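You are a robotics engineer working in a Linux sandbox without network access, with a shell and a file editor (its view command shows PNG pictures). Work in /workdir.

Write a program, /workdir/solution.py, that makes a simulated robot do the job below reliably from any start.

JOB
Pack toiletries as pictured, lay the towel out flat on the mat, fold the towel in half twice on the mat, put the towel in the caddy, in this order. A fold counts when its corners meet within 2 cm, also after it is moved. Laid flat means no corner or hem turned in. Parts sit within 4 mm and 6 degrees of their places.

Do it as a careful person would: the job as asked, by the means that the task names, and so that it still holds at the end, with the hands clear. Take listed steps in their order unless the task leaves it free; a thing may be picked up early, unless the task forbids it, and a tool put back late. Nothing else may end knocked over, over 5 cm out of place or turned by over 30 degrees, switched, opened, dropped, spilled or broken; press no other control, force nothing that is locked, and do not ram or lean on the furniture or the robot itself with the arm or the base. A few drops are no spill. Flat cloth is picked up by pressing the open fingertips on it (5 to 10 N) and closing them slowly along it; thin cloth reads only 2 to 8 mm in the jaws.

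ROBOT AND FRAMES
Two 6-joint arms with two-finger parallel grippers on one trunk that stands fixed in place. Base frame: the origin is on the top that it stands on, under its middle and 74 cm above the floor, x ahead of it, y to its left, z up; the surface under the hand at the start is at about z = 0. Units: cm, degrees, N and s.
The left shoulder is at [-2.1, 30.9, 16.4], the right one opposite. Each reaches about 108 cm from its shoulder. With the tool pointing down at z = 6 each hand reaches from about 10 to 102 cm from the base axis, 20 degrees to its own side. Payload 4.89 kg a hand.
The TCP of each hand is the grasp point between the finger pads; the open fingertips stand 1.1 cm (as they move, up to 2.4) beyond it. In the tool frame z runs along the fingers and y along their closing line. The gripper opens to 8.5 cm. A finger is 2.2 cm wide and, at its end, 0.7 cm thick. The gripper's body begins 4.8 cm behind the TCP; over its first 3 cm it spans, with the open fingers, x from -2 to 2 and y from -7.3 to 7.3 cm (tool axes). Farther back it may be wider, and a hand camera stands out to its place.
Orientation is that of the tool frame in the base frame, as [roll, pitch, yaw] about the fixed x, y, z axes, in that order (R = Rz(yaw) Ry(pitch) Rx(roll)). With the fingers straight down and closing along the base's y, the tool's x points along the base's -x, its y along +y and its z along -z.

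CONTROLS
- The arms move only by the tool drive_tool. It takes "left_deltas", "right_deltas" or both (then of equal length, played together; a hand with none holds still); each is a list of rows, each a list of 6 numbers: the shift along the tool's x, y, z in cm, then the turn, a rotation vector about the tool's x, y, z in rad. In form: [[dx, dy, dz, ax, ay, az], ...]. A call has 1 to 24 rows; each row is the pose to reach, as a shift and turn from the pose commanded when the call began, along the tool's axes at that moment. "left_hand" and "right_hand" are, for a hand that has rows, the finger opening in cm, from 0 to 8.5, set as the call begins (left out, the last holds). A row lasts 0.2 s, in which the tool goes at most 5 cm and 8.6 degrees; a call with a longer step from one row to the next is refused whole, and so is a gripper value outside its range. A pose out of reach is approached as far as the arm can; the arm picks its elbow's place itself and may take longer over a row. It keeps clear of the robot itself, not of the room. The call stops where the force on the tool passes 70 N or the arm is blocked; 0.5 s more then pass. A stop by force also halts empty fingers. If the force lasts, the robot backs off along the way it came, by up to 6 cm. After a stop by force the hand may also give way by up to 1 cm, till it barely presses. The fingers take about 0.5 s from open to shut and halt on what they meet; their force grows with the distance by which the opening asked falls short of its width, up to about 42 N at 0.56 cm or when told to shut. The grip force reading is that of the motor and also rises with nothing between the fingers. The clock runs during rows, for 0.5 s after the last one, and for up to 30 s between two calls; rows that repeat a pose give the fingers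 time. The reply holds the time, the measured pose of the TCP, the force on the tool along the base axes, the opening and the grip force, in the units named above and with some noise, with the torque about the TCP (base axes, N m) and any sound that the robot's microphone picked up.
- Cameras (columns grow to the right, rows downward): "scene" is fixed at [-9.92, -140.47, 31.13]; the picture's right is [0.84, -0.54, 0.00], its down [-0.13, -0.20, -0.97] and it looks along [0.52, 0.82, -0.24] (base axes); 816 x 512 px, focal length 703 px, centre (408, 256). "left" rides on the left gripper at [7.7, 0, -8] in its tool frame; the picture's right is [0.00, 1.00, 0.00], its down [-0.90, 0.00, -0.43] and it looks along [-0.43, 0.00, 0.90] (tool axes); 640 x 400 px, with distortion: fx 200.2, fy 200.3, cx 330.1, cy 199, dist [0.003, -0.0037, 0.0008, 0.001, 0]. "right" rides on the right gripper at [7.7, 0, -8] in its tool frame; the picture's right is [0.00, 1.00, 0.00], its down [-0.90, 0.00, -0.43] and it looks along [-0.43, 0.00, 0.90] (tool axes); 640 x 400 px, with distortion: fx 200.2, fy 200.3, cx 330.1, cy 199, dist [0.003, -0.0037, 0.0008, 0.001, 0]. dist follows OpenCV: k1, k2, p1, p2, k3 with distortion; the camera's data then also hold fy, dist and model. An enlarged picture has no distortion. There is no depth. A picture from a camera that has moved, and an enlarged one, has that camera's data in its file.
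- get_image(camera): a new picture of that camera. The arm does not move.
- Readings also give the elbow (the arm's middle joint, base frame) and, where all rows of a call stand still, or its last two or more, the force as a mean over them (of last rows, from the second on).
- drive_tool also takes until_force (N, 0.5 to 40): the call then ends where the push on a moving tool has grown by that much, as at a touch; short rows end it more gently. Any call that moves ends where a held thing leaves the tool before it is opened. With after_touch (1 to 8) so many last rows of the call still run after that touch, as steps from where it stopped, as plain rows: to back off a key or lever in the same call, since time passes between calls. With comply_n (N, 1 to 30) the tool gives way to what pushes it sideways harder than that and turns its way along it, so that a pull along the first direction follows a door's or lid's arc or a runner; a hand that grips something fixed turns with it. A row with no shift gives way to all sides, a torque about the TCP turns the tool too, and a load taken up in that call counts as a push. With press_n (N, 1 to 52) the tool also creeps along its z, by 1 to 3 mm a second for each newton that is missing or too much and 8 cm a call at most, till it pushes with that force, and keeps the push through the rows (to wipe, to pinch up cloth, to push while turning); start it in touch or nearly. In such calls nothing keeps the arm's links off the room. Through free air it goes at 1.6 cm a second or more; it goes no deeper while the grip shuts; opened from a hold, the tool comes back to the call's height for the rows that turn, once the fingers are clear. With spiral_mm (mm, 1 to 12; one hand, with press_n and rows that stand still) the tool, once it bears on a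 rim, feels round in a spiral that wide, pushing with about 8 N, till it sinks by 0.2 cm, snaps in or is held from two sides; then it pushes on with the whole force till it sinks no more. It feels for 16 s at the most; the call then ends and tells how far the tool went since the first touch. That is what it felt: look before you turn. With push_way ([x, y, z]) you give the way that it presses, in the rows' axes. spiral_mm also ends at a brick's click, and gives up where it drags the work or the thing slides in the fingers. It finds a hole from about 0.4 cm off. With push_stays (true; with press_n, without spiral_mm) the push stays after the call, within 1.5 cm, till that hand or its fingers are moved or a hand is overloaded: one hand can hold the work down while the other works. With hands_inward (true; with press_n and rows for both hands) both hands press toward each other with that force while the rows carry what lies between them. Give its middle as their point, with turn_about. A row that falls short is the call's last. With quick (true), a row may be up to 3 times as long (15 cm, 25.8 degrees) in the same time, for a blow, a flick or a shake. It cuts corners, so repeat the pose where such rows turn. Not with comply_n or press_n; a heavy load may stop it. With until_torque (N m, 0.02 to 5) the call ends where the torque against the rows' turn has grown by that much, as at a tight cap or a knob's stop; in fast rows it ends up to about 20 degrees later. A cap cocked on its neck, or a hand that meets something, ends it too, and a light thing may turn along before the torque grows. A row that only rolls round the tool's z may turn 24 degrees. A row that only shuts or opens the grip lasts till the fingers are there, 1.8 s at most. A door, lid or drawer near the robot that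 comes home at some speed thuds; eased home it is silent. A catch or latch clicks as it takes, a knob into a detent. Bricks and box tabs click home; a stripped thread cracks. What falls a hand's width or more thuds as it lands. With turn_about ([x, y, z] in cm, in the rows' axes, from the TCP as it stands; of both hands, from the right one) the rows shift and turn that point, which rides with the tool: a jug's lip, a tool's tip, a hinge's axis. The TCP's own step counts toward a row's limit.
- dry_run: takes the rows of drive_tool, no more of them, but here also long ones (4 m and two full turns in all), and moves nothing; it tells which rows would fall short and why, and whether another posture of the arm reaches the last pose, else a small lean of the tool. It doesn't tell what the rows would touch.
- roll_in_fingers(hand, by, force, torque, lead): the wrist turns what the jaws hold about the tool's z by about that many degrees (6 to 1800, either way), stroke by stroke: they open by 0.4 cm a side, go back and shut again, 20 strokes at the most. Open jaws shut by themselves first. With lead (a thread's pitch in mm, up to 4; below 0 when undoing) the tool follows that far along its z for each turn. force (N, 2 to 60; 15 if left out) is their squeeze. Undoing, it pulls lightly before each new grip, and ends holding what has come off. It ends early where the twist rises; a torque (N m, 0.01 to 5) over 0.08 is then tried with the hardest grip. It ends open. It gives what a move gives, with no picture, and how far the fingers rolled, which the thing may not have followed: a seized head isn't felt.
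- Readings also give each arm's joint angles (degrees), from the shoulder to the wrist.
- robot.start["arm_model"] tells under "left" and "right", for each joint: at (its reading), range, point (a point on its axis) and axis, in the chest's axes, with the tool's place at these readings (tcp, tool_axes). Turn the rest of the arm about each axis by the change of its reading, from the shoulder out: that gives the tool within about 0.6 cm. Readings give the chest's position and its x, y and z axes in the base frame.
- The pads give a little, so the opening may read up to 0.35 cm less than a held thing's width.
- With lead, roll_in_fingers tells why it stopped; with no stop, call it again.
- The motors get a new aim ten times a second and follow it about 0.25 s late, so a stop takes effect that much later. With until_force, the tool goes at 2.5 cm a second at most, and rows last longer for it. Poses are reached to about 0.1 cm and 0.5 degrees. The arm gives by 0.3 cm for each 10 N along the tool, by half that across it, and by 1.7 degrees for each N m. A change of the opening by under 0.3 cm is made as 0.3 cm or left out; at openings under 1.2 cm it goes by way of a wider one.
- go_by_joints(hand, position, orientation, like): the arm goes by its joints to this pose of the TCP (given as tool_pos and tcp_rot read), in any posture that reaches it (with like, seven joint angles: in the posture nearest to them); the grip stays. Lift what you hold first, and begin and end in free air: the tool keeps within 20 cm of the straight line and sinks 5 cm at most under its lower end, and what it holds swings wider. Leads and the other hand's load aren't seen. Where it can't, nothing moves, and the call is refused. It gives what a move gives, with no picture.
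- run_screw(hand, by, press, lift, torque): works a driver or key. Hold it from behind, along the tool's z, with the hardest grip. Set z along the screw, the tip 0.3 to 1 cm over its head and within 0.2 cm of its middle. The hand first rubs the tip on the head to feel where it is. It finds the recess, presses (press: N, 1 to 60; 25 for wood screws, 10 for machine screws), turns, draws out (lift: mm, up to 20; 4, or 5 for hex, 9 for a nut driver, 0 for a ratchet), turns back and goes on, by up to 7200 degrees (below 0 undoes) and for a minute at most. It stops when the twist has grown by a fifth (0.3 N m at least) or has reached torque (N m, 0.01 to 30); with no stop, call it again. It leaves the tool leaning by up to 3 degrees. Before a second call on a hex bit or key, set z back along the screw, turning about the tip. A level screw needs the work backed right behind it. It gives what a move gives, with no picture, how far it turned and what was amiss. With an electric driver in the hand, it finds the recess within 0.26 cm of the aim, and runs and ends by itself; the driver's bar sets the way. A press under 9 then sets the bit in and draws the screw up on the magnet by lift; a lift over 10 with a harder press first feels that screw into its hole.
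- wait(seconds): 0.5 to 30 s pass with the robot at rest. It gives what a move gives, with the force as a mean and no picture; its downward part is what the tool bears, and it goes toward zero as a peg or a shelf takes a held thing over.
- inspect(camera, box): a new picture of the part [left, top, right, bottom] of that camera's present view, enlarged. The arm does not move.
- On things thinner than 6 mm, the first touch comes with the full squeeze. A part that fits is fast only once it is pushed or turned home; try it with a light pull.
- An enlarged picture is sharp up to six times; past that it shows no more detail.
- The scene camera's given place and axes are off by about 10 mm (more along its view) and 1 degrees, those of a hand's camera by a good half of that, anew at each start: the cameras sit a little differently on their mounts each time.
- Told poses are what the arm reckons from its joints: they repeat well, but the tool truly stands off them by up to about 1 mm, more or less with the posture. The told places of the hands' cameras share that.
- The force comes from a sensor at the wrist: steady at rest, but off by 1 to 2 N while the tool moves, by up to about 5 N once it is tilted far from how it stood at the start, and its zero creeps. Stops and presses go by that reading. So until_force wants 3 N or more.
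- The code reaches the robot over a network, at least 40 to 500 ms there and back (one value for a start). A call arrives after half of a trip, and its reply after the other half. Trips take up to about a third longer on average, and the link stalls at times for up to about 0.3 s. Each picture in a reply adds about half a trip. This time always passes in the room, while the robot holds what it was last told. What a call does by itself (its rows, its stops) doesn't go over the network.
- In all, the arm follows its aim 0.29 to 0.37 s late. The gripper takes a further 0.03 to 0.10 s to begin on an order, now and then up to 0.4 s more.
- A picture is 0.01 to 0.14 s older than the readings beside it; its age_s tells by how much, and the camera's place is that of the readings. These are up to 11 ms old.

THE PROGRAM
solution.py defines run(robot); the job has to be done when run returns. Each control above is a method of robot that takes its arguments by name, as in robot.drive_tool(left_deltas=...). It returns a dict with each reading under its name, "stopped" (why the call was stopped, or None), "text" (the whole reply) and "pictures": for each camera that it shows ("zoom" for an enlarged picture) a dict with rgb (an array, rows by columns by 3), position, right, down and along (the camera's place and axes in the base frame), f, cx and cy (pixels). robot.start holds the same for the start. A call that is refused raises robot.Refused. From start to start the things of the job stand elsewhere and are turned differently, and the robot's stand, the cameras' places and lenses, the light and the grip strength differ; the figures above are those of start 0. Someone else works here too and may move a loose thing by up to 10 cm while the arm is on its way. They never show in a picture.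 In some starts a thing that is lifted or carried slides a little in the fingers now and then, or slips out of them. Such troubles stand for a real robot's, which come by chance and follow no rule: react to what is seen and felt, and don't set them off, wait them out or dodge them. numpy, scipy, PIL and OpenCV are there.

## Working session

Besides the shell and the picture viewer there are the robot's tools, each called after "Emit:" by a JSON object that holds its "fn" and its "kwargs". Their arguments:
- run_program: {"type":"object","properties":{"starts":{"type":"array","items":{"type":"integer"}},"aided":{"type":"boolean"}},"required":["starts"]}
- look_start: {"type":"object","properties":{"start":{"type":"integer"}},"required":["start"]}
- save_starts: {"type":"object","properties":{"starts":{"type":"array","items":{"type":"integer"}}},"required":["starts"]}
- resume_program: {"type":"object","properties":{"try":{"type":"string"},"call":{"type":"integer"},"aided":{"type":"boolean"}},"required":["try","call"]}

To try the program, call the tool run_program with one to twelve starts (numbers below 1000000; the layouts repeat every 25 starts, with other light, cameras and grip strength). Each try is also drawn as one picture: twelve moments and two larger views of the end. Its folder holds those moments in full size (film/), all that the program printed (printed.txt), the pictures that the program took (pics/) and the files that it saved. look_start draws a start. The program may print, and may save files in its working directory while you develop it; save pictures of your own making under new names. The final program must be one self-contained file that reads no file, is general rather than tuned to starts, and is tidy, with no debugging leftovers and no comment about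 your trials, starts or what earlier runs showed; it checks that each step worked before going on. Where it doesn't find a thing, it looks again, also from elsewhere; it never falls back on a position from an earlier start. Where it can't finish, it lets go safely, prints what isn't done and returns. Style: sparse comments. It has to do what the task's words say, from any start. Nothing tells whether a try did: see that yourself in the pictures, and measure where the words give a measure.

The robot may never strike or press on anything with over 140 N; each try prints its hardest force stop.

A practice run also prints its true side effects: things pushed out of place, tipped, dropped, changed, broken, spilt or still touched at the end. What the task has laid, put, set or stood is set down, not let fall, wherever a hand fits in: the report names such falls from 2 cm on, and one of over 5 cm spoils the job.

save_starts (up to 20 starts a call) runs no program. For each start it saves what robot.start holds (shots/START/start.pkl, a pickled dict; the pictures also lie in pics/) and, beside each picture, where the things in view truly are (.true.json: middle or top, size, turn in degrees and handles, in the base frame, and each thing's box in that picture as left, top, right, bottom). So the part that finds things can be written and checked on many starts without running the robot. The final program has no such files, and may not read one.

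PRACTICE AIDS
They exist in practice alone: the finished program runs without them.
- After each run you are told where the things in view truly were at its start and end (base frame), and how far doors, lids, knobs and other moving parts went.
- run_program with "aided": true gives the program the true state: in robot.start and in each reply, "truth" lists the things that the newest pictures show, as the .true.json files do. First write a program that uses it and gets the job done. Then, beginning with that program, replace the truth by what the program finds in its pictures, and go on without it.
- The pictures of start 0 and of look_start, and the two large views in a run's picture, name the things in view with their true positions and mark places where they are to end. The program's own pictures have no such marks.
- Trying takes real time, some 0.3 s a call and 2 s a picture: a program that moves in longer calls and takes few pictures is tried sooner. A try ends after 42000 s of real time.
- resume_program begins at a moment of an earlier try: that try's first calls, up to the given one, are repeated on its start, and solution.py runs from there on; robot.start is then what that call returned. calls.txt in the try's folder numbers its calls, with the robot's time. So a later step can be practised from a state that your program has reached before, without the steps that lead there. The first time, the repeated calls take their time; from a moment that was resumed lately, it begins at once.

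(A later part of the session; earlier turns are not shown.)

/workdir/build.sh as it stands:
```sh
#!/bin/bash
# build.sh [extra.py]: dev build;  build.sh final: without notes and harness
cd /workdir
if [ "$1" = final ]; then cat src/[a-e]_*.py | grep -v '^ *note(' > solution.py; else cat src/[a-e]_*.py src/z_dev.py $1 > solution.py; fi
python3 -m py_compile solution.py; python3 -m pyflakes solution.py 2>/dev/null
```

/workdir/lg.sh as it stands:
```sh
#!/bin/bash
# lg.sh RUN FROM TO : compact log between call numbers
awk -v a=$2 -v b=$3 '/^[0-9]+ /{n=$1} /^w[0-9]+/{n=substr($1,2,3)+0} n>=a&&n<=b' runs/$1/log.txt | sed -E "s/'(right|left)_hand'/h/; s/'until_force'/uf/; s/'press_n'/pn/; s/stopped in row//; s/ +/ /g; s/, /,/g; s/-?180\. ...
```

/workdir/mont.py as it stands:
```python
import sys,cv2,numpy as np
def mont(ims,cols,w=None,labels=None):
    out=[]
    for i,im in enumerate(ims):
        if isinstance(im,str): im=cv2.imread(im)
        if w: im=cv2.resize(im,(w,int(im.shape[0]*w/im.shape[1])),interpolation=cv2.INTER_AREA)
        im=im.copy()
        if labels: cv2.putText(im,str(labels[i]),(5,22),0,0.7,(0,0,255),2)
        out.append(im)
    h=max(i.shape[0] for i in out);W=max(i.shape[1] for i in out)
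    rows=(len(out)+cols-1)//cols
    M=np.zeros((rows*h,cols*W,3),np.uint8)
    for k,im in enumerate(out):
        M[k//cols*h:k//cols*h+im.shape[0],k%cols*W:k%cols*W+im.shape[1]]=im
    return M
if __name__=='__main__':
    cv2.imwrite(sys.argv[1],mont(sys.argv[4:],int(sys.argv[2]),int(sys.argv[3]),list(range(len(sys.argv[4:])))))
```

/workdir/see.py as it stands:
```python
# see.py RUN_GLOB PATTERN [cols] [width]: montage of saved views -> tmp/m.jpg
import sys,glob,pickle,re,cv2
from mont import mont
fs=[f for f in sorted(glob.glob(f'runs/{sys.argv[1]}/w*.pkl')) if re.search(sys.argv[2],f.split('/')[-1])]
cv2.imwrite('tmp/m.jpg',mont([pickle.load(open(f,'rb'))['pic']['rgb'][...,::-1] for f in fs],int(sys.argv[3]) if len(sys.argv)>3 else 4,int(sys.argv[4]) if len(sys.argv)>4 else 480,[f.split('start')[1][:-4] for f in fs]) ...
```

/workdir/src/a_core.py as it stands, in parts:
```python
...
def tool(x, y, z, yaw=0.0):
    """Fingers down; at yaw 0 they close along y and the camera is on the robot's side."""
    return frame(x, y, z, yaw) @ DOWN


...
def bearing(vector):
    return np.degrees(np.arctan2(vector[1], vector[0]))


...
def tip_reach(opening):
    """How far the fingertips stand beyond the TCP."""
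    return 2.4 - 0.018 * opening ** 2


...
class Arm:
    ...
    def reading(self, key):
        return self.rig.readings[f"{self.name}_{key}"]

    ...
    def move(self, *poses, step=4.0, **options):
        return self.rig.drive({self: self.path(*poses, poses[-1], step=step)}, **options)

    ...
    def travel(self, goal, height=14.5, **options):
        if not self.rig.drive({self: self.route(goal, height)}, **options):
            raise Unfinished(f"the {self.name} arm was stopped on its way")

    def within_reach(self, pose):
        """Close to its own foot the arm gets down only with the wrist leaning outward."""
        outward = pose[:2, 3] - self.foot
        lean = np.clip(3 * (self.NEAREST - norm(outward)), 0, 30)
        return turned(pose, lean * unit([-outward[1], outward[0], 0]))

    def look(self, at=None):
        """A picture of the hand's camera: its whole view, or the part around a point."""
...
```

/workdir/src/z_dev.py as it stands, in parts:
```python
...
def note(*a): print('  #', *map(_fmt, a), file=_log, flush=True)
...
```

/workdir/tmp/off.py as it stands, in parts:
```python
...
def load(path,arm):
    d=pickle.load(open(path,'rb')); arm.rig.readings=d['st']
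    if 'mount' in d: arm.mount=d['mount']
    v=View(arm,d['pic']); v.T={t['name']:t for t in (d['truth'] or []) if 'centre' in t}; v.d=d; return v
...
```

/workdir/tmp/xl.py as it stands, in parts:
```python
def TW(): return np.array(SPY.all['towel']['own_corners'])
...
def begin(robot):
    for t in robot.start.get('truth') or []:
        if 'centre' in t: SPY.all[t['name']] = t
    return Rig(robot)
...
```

View /workdir/tmp/m.jpg

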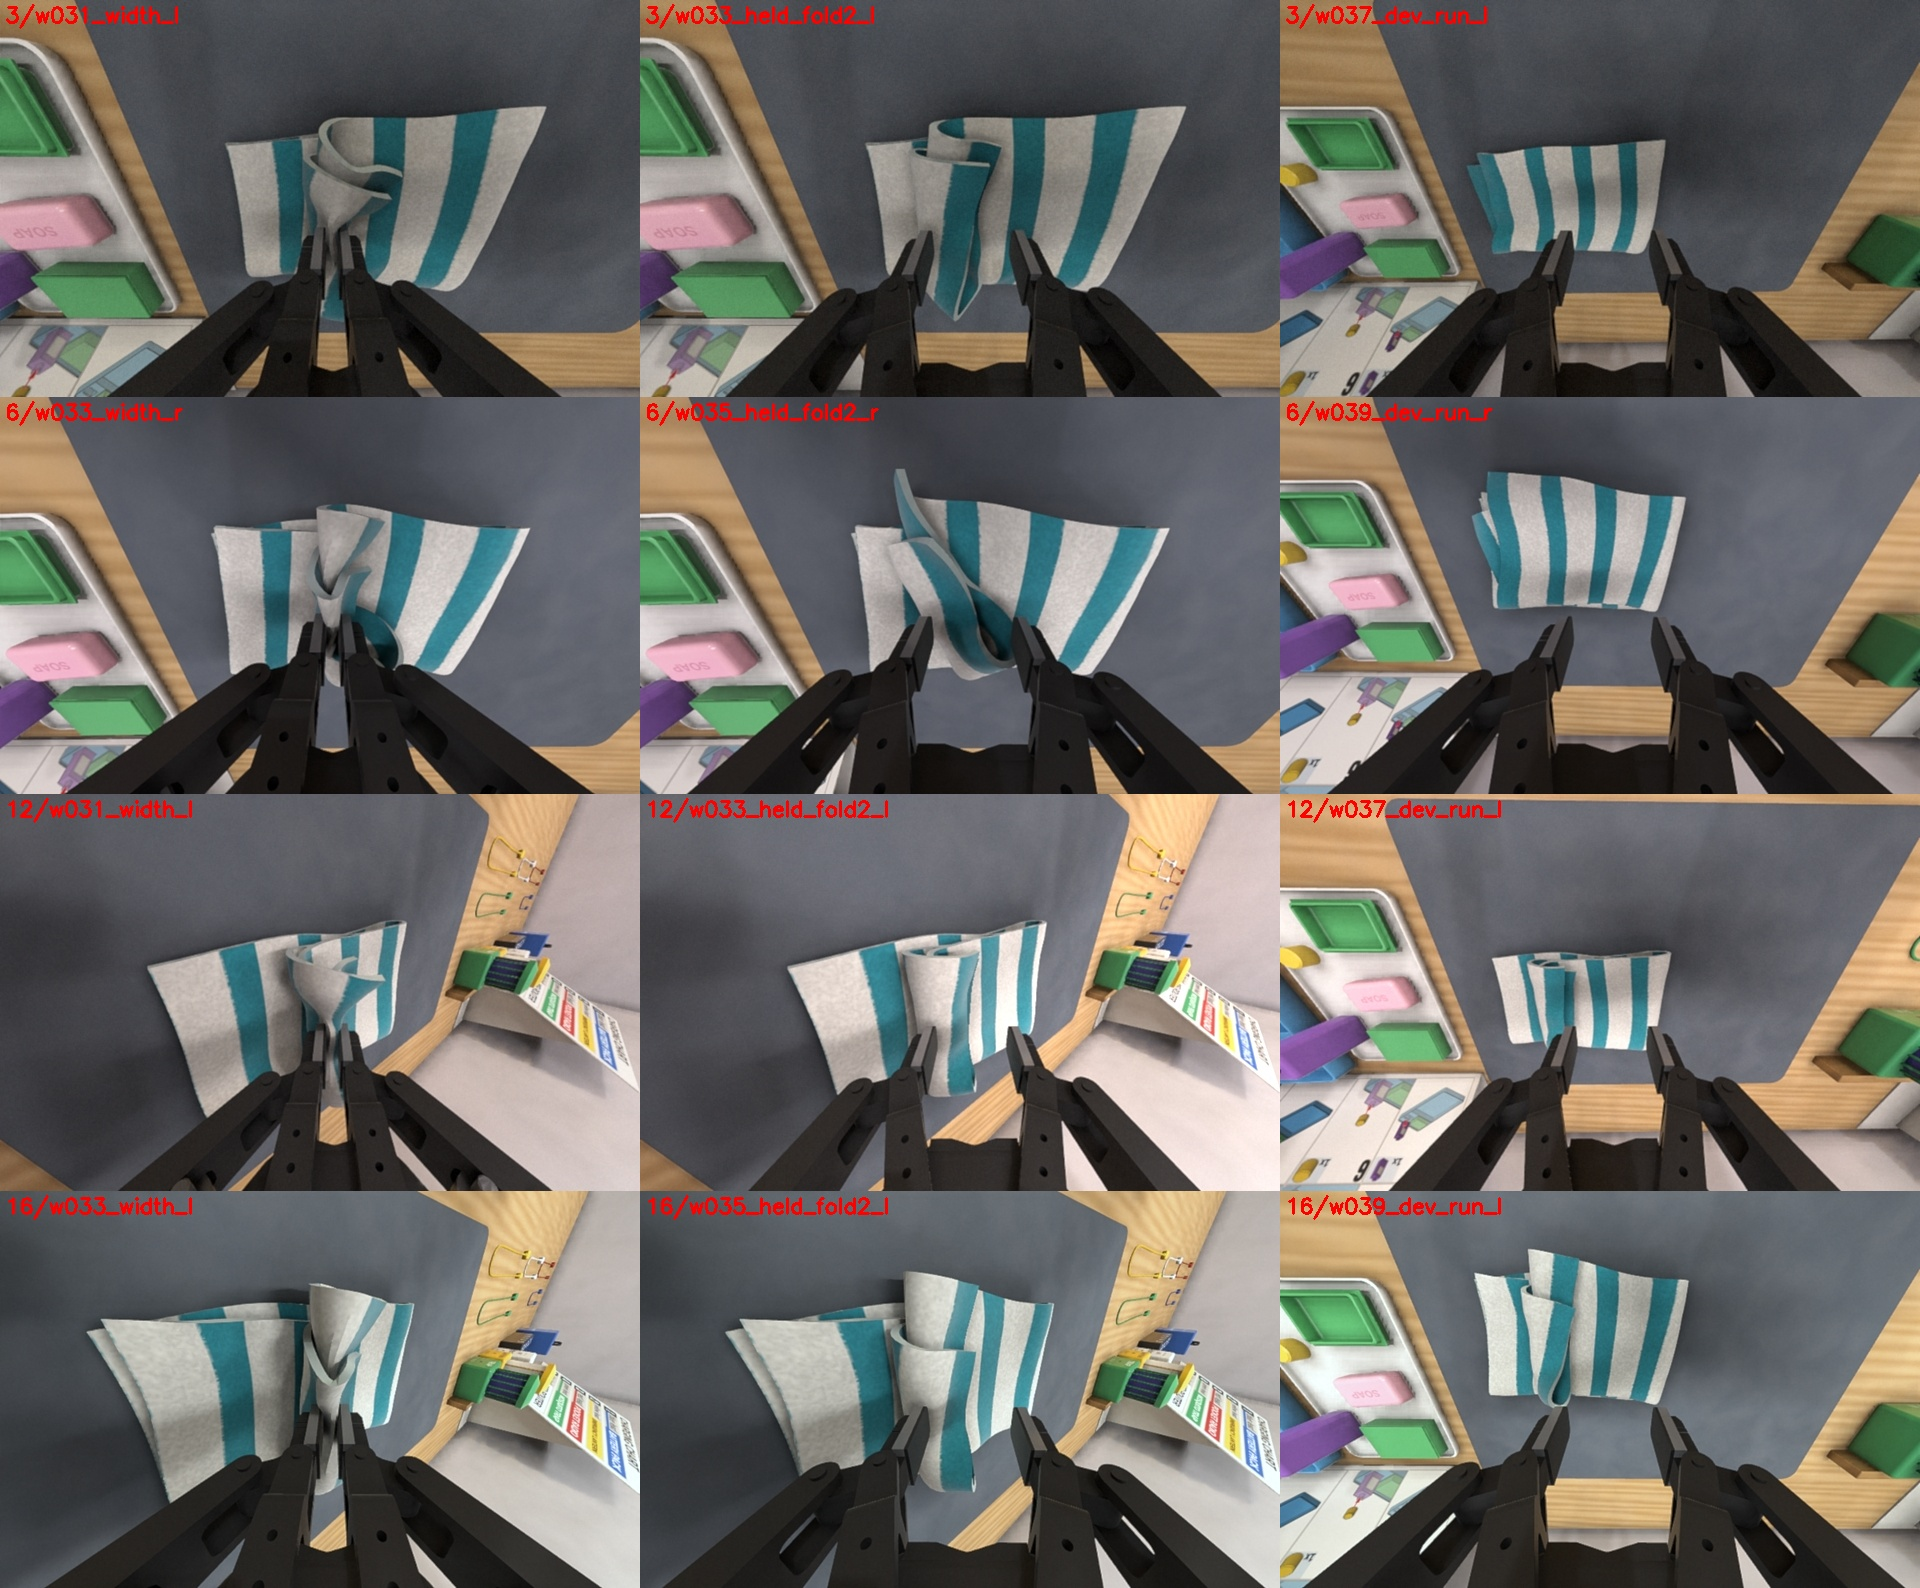

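```bash
cd /workdir
cat >> tmp/xl.py <<'E'
def rel():
    c = TW(); return f'c1 {c[1]} rel {(c - c[1])[[0, 2, 3]].round(1).tolist()} max {max(norm((a - b)[:2]) for a in c for b in c):.1f}'
def tap(arm, way, across, beyond=0.3, opening=1.5, ks=(0, 1, 2, 3), inset=1.2):
    c = TW()[list(ks)] * (1, 1, 0); way = np.array(way, float); across = np.array(across, float)
    at = lambda s, z: arm.within_reach(tool(*(way * s + across * ((c @ across).max() + inset))[:2], z, bearing(way)))
    s0, s1 = (c @ way).min() - 2.6, (c @ way).max() - 1.1 + beyond
    z = 0.3 + tip_reach(opening)
    arm.travel(at(s0, z + 0.5), 8, opening=opening)
    arm.move(at(s0, z), at(s1, z), step=0.5); note('TAP in ', way, rel(), arm.reading('contact_force')); arm.look()
    arm.move(at(s1 - 2, z), step=0.7); note('TAP out', rel())
E
cat > tmp/x4.py <<'E'
def dev_run(robot):
    rig = begin(robot); L, R = rig.left, rig.right
    note('TAP', rel())
    tap(L, (0, 1, 0), (1, 0, 0))
    tap(L, (1, 0, 0), (0, 1, 0))
    tap(L, (0, 1, 0), (1, 0, 0), 2)
    tap(L, (1, 0, 0), (0, 1, 0), 2)
E
./build.sh "tmp/ids.py tmp/xl.py tmp/x4.py"
```

```text
(no output)
```

Emit:
{"fn": "resume_program", "kwargs": {"try": "027_start3", "call": 37, "aided": true}}

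```text
start 3: the program ran to its end; ended at 119 s after 16 calls; force stops 0; side effects: none; picture: runs/028_start3/film.png
truly, at the start (base frame, cm): caddy middle [36.1, -41.2, 1.6], turned -90.0 degrees; soap dish middle [32.0, -18.7, 1.3], turned -90.0 degrees; pink soap middle [40.5, -18.7, 1.6], turned -85.0 degrees; travel shampoo middle [46.5, -26.8, 5.1], turned 0.0 degrees; soap dish lid middle [48.8, -18.7, 1.5], turned -90.0 degrees; shampoo cap middle [35.5, -26.8, 1.3], turned 90.0 degrees; towel middle [37.9, 29.8, 0.4], its own corners [[21.7, 51.1, 1.0], [26.3, 7.3, 0.4], [53.8, 9.3, 0.4], [48.1, 50.4, 0.3]], 100% lying open; mat top [38.5, 17.0, 0.2], turned -90.0 degrees; caddy top [31.4, -41.2, 0.4], turned -90.0 degrees; caddy leaflet middle [64.6, -32.0, 13.3], turned -90.0 degrees; white toiletry tray middle [40.5, -21.2, 0.6], turned -90.0 degrees
truly, at the end (base frame, cm): caddy middle [36.1, -41.2, 1.6], turned -90.0 degrees; soap dish middle [32.0, -18.7, 1.3], turned -90.0 degrees; pink soap middle [40.5, -18.7, 1.6], turned -85.0 degrees; travel shampoo middle [46.5, -26.8, 5.1], turned 0.0 degrees; soap dish lid middle [48.8, -18.7, 1.5], turned -90.0 degrees; shampoo cap middle [35.5, -26.8, 1.3], turned 90.0 degrees; towel middle [41.7, 8.8, 1.4], its own corners [[38.4, -3.9, 0.4], [37.7, -1.2, 1.1], [37.6, -1.3, 0.5], [36.2, -1.7, 1.5]], 28% lying open; mat top [38.5, 17.0, 0.2], turned -90.0 degrees; caddy top [31.4, -41.2, 0.4], turned -90.0 degrees; white toiletry tray middle [40.5, -21.2, 0.6], turned -90.0 degrees; caddy leaflet middle [64.6, -32.0, 13.3], turned -90.0 degrees
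```

```bash
cd /workdir; grep TAP runs/028_start3/log.txt; python3 see.py '028*' . 2 640
```

```text
  # TAP c1 [34.  -2.8  1. ] rel [[0.4, -2.8, 0.0], [0.0, -0.4, -0.6], [-1.3, -0.3, 1.1]] max 3.0
  # TAP in  [0. 1. 0.] c1 [34.1 -1.9  1.3] rel [[0.5, -0.3, -0.5], [-0.1, 0.1, -0.5], [-1.2, -0.3, 3.1]] max 1.7 [-0.6, -0.9, 0.3]
  # TAP out c1 [34.  -2.5  1.2] rel [[0.7, -1.6, -0.7], [0.0, -0.1, -0.6], [-1.3, -0.4, 1.5]] max 2.3
  # TAP in  [1. 0. 0.] c1 [35.3 -2.4  1.1] rel [[0.3, -2.8, -0.7], [0.0, -0.3, -0.5], [0.1, -0.5, 1.4]] max 2.8 [-0.8, 0.1, 0.3]
  # TAP out c1 [35.  -2.6  1. ] rel [[0.5, -2.7, -0.6], [-0.1, -0.3, -0.5], [-1.2, -0.4, 0.9]] max 2.9
  # TAP in  [0. 1. 0.] c1 [35.   0.   1.2] rel [[0.5, -0.3, -0.8], [-0.1, 0.1, -0.6], [-1.1, -0.6, 2.3]] max 1.6 [0.1, -1.0, 0.8]
  # TAP out c1 [34.9 -0.8  1.2] rel [[0.5, -1.5, -0.8], [-0.1, 0.0, -0.6], [-1.3, -0.4, 1.4]] max 2.1
  # TAP in  [1. 0. 0.] c1 [37.9 -0.8  1.1] rel [[0.5, -2.8, -0.7], [0.0, -0.1, -0.6], [-0.1, -0.6, 1.2]] max 2.8 [-0.9, -0.5, 0.2]
  # TAP out c1 [37.7 -1.2  1.1] rel [[0.7, -2.7, -0.7], [-0.1, -0.1, -0.6], [-1.5, -0.5, 0.4]] max 3.1
4
```

View /workdir/tmp/m.jpg

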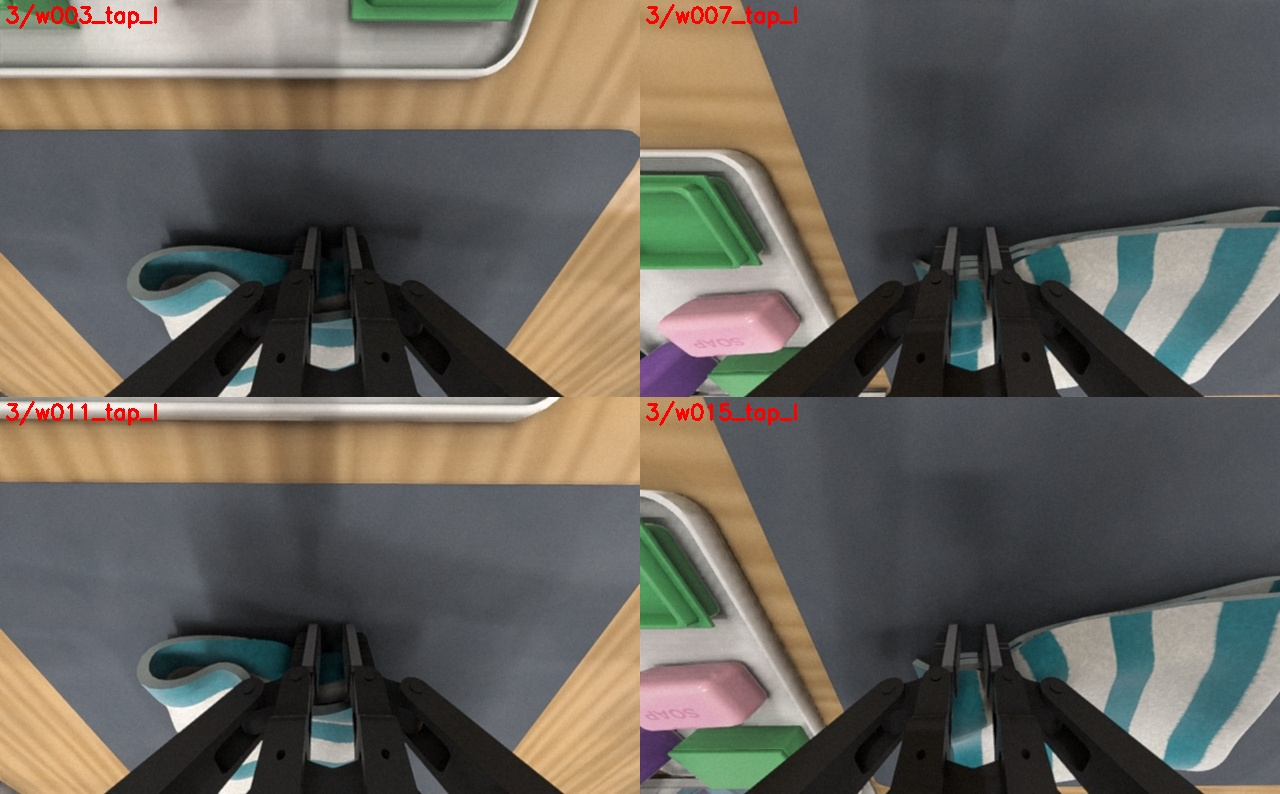

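```bash
cd /workdir; python3 - <<'E'
import glob,pickle,re,cv2
from mont import mont
fs=[f for s in (2,6,16,22) for f in sorted(glob.glob(f'runs/027_start{s}/w01*width*.pkl'))]
cv2.imwrite('tmp/m.jpg',mont([pickle.load(open(f,'rb'))['pic']['rgb'][130:330,170:490,::-1] for f in fs],4,480,[f.split('start')[1][:-4] for f in fs]))
E
for s in 6 16; do ./lg.sh 027_start$s 14 22 150 | grep -v '^w'| grep -v '= [^t]' | grep -v ' r t=' | cut -c1-110; done
```

```text
15 pinch l t=36.4 p=[52.32,-14.05,2.93] r=[90.1] F=[-0.8,-2.5,7.5] o=0.31 g=24.5 {pn: 7,h: 0.0,'right_hand': 0
 = towel [[27.7,-10.5,0.5],[28.5,-54.6,0.4],[52.7,-54.8,0.3],[52.6,-12.1,0.3]] 1.7 0.96
16 go l t=37.5 p=[52.32,-14.02,3.15] r=[90.1] F=[0.1,-2.8,0.2] o=0.29 g=24.9 
 = towel [[27.7,-10.5,0.5],[28.5,-54.6,0.4],[52.7,-54.7,0.6],[52.5,-12.1,0.3]] 2.0 0.96
 # material 2.88 3.37
17 held_fold l t=42.1 p=[32.11,-12.92,5.52] r=[-179.9,-0.2,90.1] F=[0.2,-0.4,0.3] o=0.29 g=24.0 
 = towel [[27.7,-10.5,0.5],[28.5,-54.6,0.4],[33.4,-53.9,2.7],[32.3,-10.9,2.6]] 4.3 0.54
 # WIDTH [-4.06 9.42] [-5.61 8.43] dragged [[0.0,0.0],[0.0,0.0]]
20 held_fold l t=43.5 p=[32.11,-12.92,5.47] r=[-179.9,-0.2,90.1] F=[-0.1,-0.3,0.5] o=4.08 g=0.1 {h: 4.0,'right
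 = towel [[27.7,-10.5,0.5],[28.5,-54.6,0.4],[33.5,-51.2,5.3],[31.1,-11.1,1.7]] 5.3 0.54
21 go l t=45.8 p=[26.12,-12.85,4.53] r=[-179.9,-0.2,90.1] F=[0.3,0.2,-0.4] o=4.08 g=0.1 
 = towel [[27.7,-10.5,0.5],[28.5,-54.6,0.5],[27.9,-53.7,1.5],[31.1,-11.1,1.7]] 2.1 0.54
22 go l t=47.1 p=[26.07,-12.92,10.53] r=[-179.9,-0.2,90.1] F=[0.0,0.1,-0.2] o=4.08 g=0.0 
15 pinch l t=36.1 p=[52.42,35.93,2.91] r=[89.8] F=[0.0,-0.2,7.0] o=0.2 g=24.5 {pn: 7,h: 0.0,'right_hand': 0.0}
 = towel [[28.1,40.0,0.5],[27.7,-4.2,0.4],[52.6,-4.4,0.4],[52.4,38.0,0.4]] 1.7 0.97
16 go l t=37.2 p=[52.42,35.91,3.21] r=[89.7] F=[-0.1,-0.4,0.2] o=0.2 g=24.7 
 = towel [[28.0,39.9,0.5],[27.7,-4.2,0.4],[52.4,-4.4,0.6],[52.4,37.9,0.4]] 1.9 0.97
 # material 3.06 2.88
17 held_fold l t=42.0 p=[32.45,37.37,5.52] r=[-180.0,0.2,89.7] F=[-0.1,-1.2,0.5] o=0.2 g=25.0 
 = towel [[28.0,39.9,0.5],[27.7,-4.2,0.5],[32.1,-4.1,2.9],[32.3,39.0,2.3]] 4.1 0.53
 # WIDTH [-4.6 10.64] [-4.7 8.33] dragged [[0.0,0.0],[0.0,0.0]]
20 held_fold l t=43.4 p=[32.45,37.37,5.51] r=[-180.0,0.2,89.7] F=[-0.2,-0.5,0.7] o=4.01 g=0.1 {h: 4.0,'right_h
 = towel [[28.0,39.9,0.5],[27.7,-4.2,0.4],[30.8,-2.7,5.0],[31.5,39.2,1.0]] 5.0 0.54
21 go l t=45.2 p=[28.88,37.36,4.47] r=[-180.0,0.2,89.8] F=[0.1,-0.3,-0.1] o=4.01 g=0.0 ["left hand out of reac
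 = towel [[28.0,39.9,0.5],[27.7,-4.2,0.4],[27.2,-3.5,1.3],[31.5,39.2,1.0]] 2.1 0.54
22 go l t=46.5 p=[28.85,37.34,10.45] r=[89.7] F=[-0.1,-0.1,-0.1] o=4.01 g=0.1 
```

View /workdir/tmp/m.jpg

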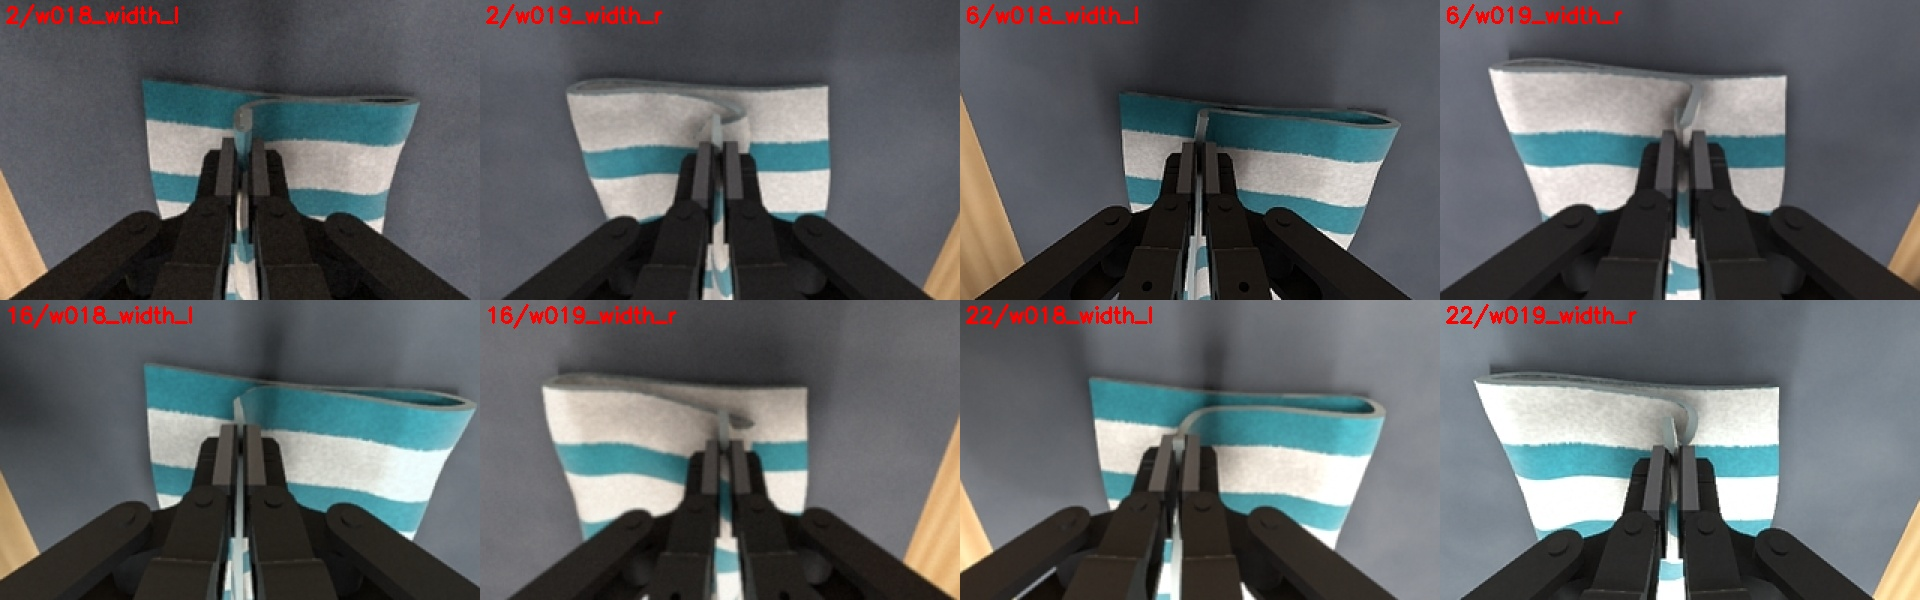

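```bash
cd /workdir && ls && wc -l src/*.py tmp/xl.py tmp/x4.py
```

```text
__pycache__
build.sh
exp1.py
last.sh
lg.sh
lib0.py
mont.py
pics
runs
see.py
shots
solution.py
src
st.py
start0
tab.py
tab2.py
tmp
  236 src/a_core.py
  218 src/b_vision.py
  347 src/c_pack.py
  234 src/d_towel.py
    5 src/e_run.py
   53 src/z_dev.py
  123 tmp/xl.py
    7 tmp/x4.py
 1223 total
```

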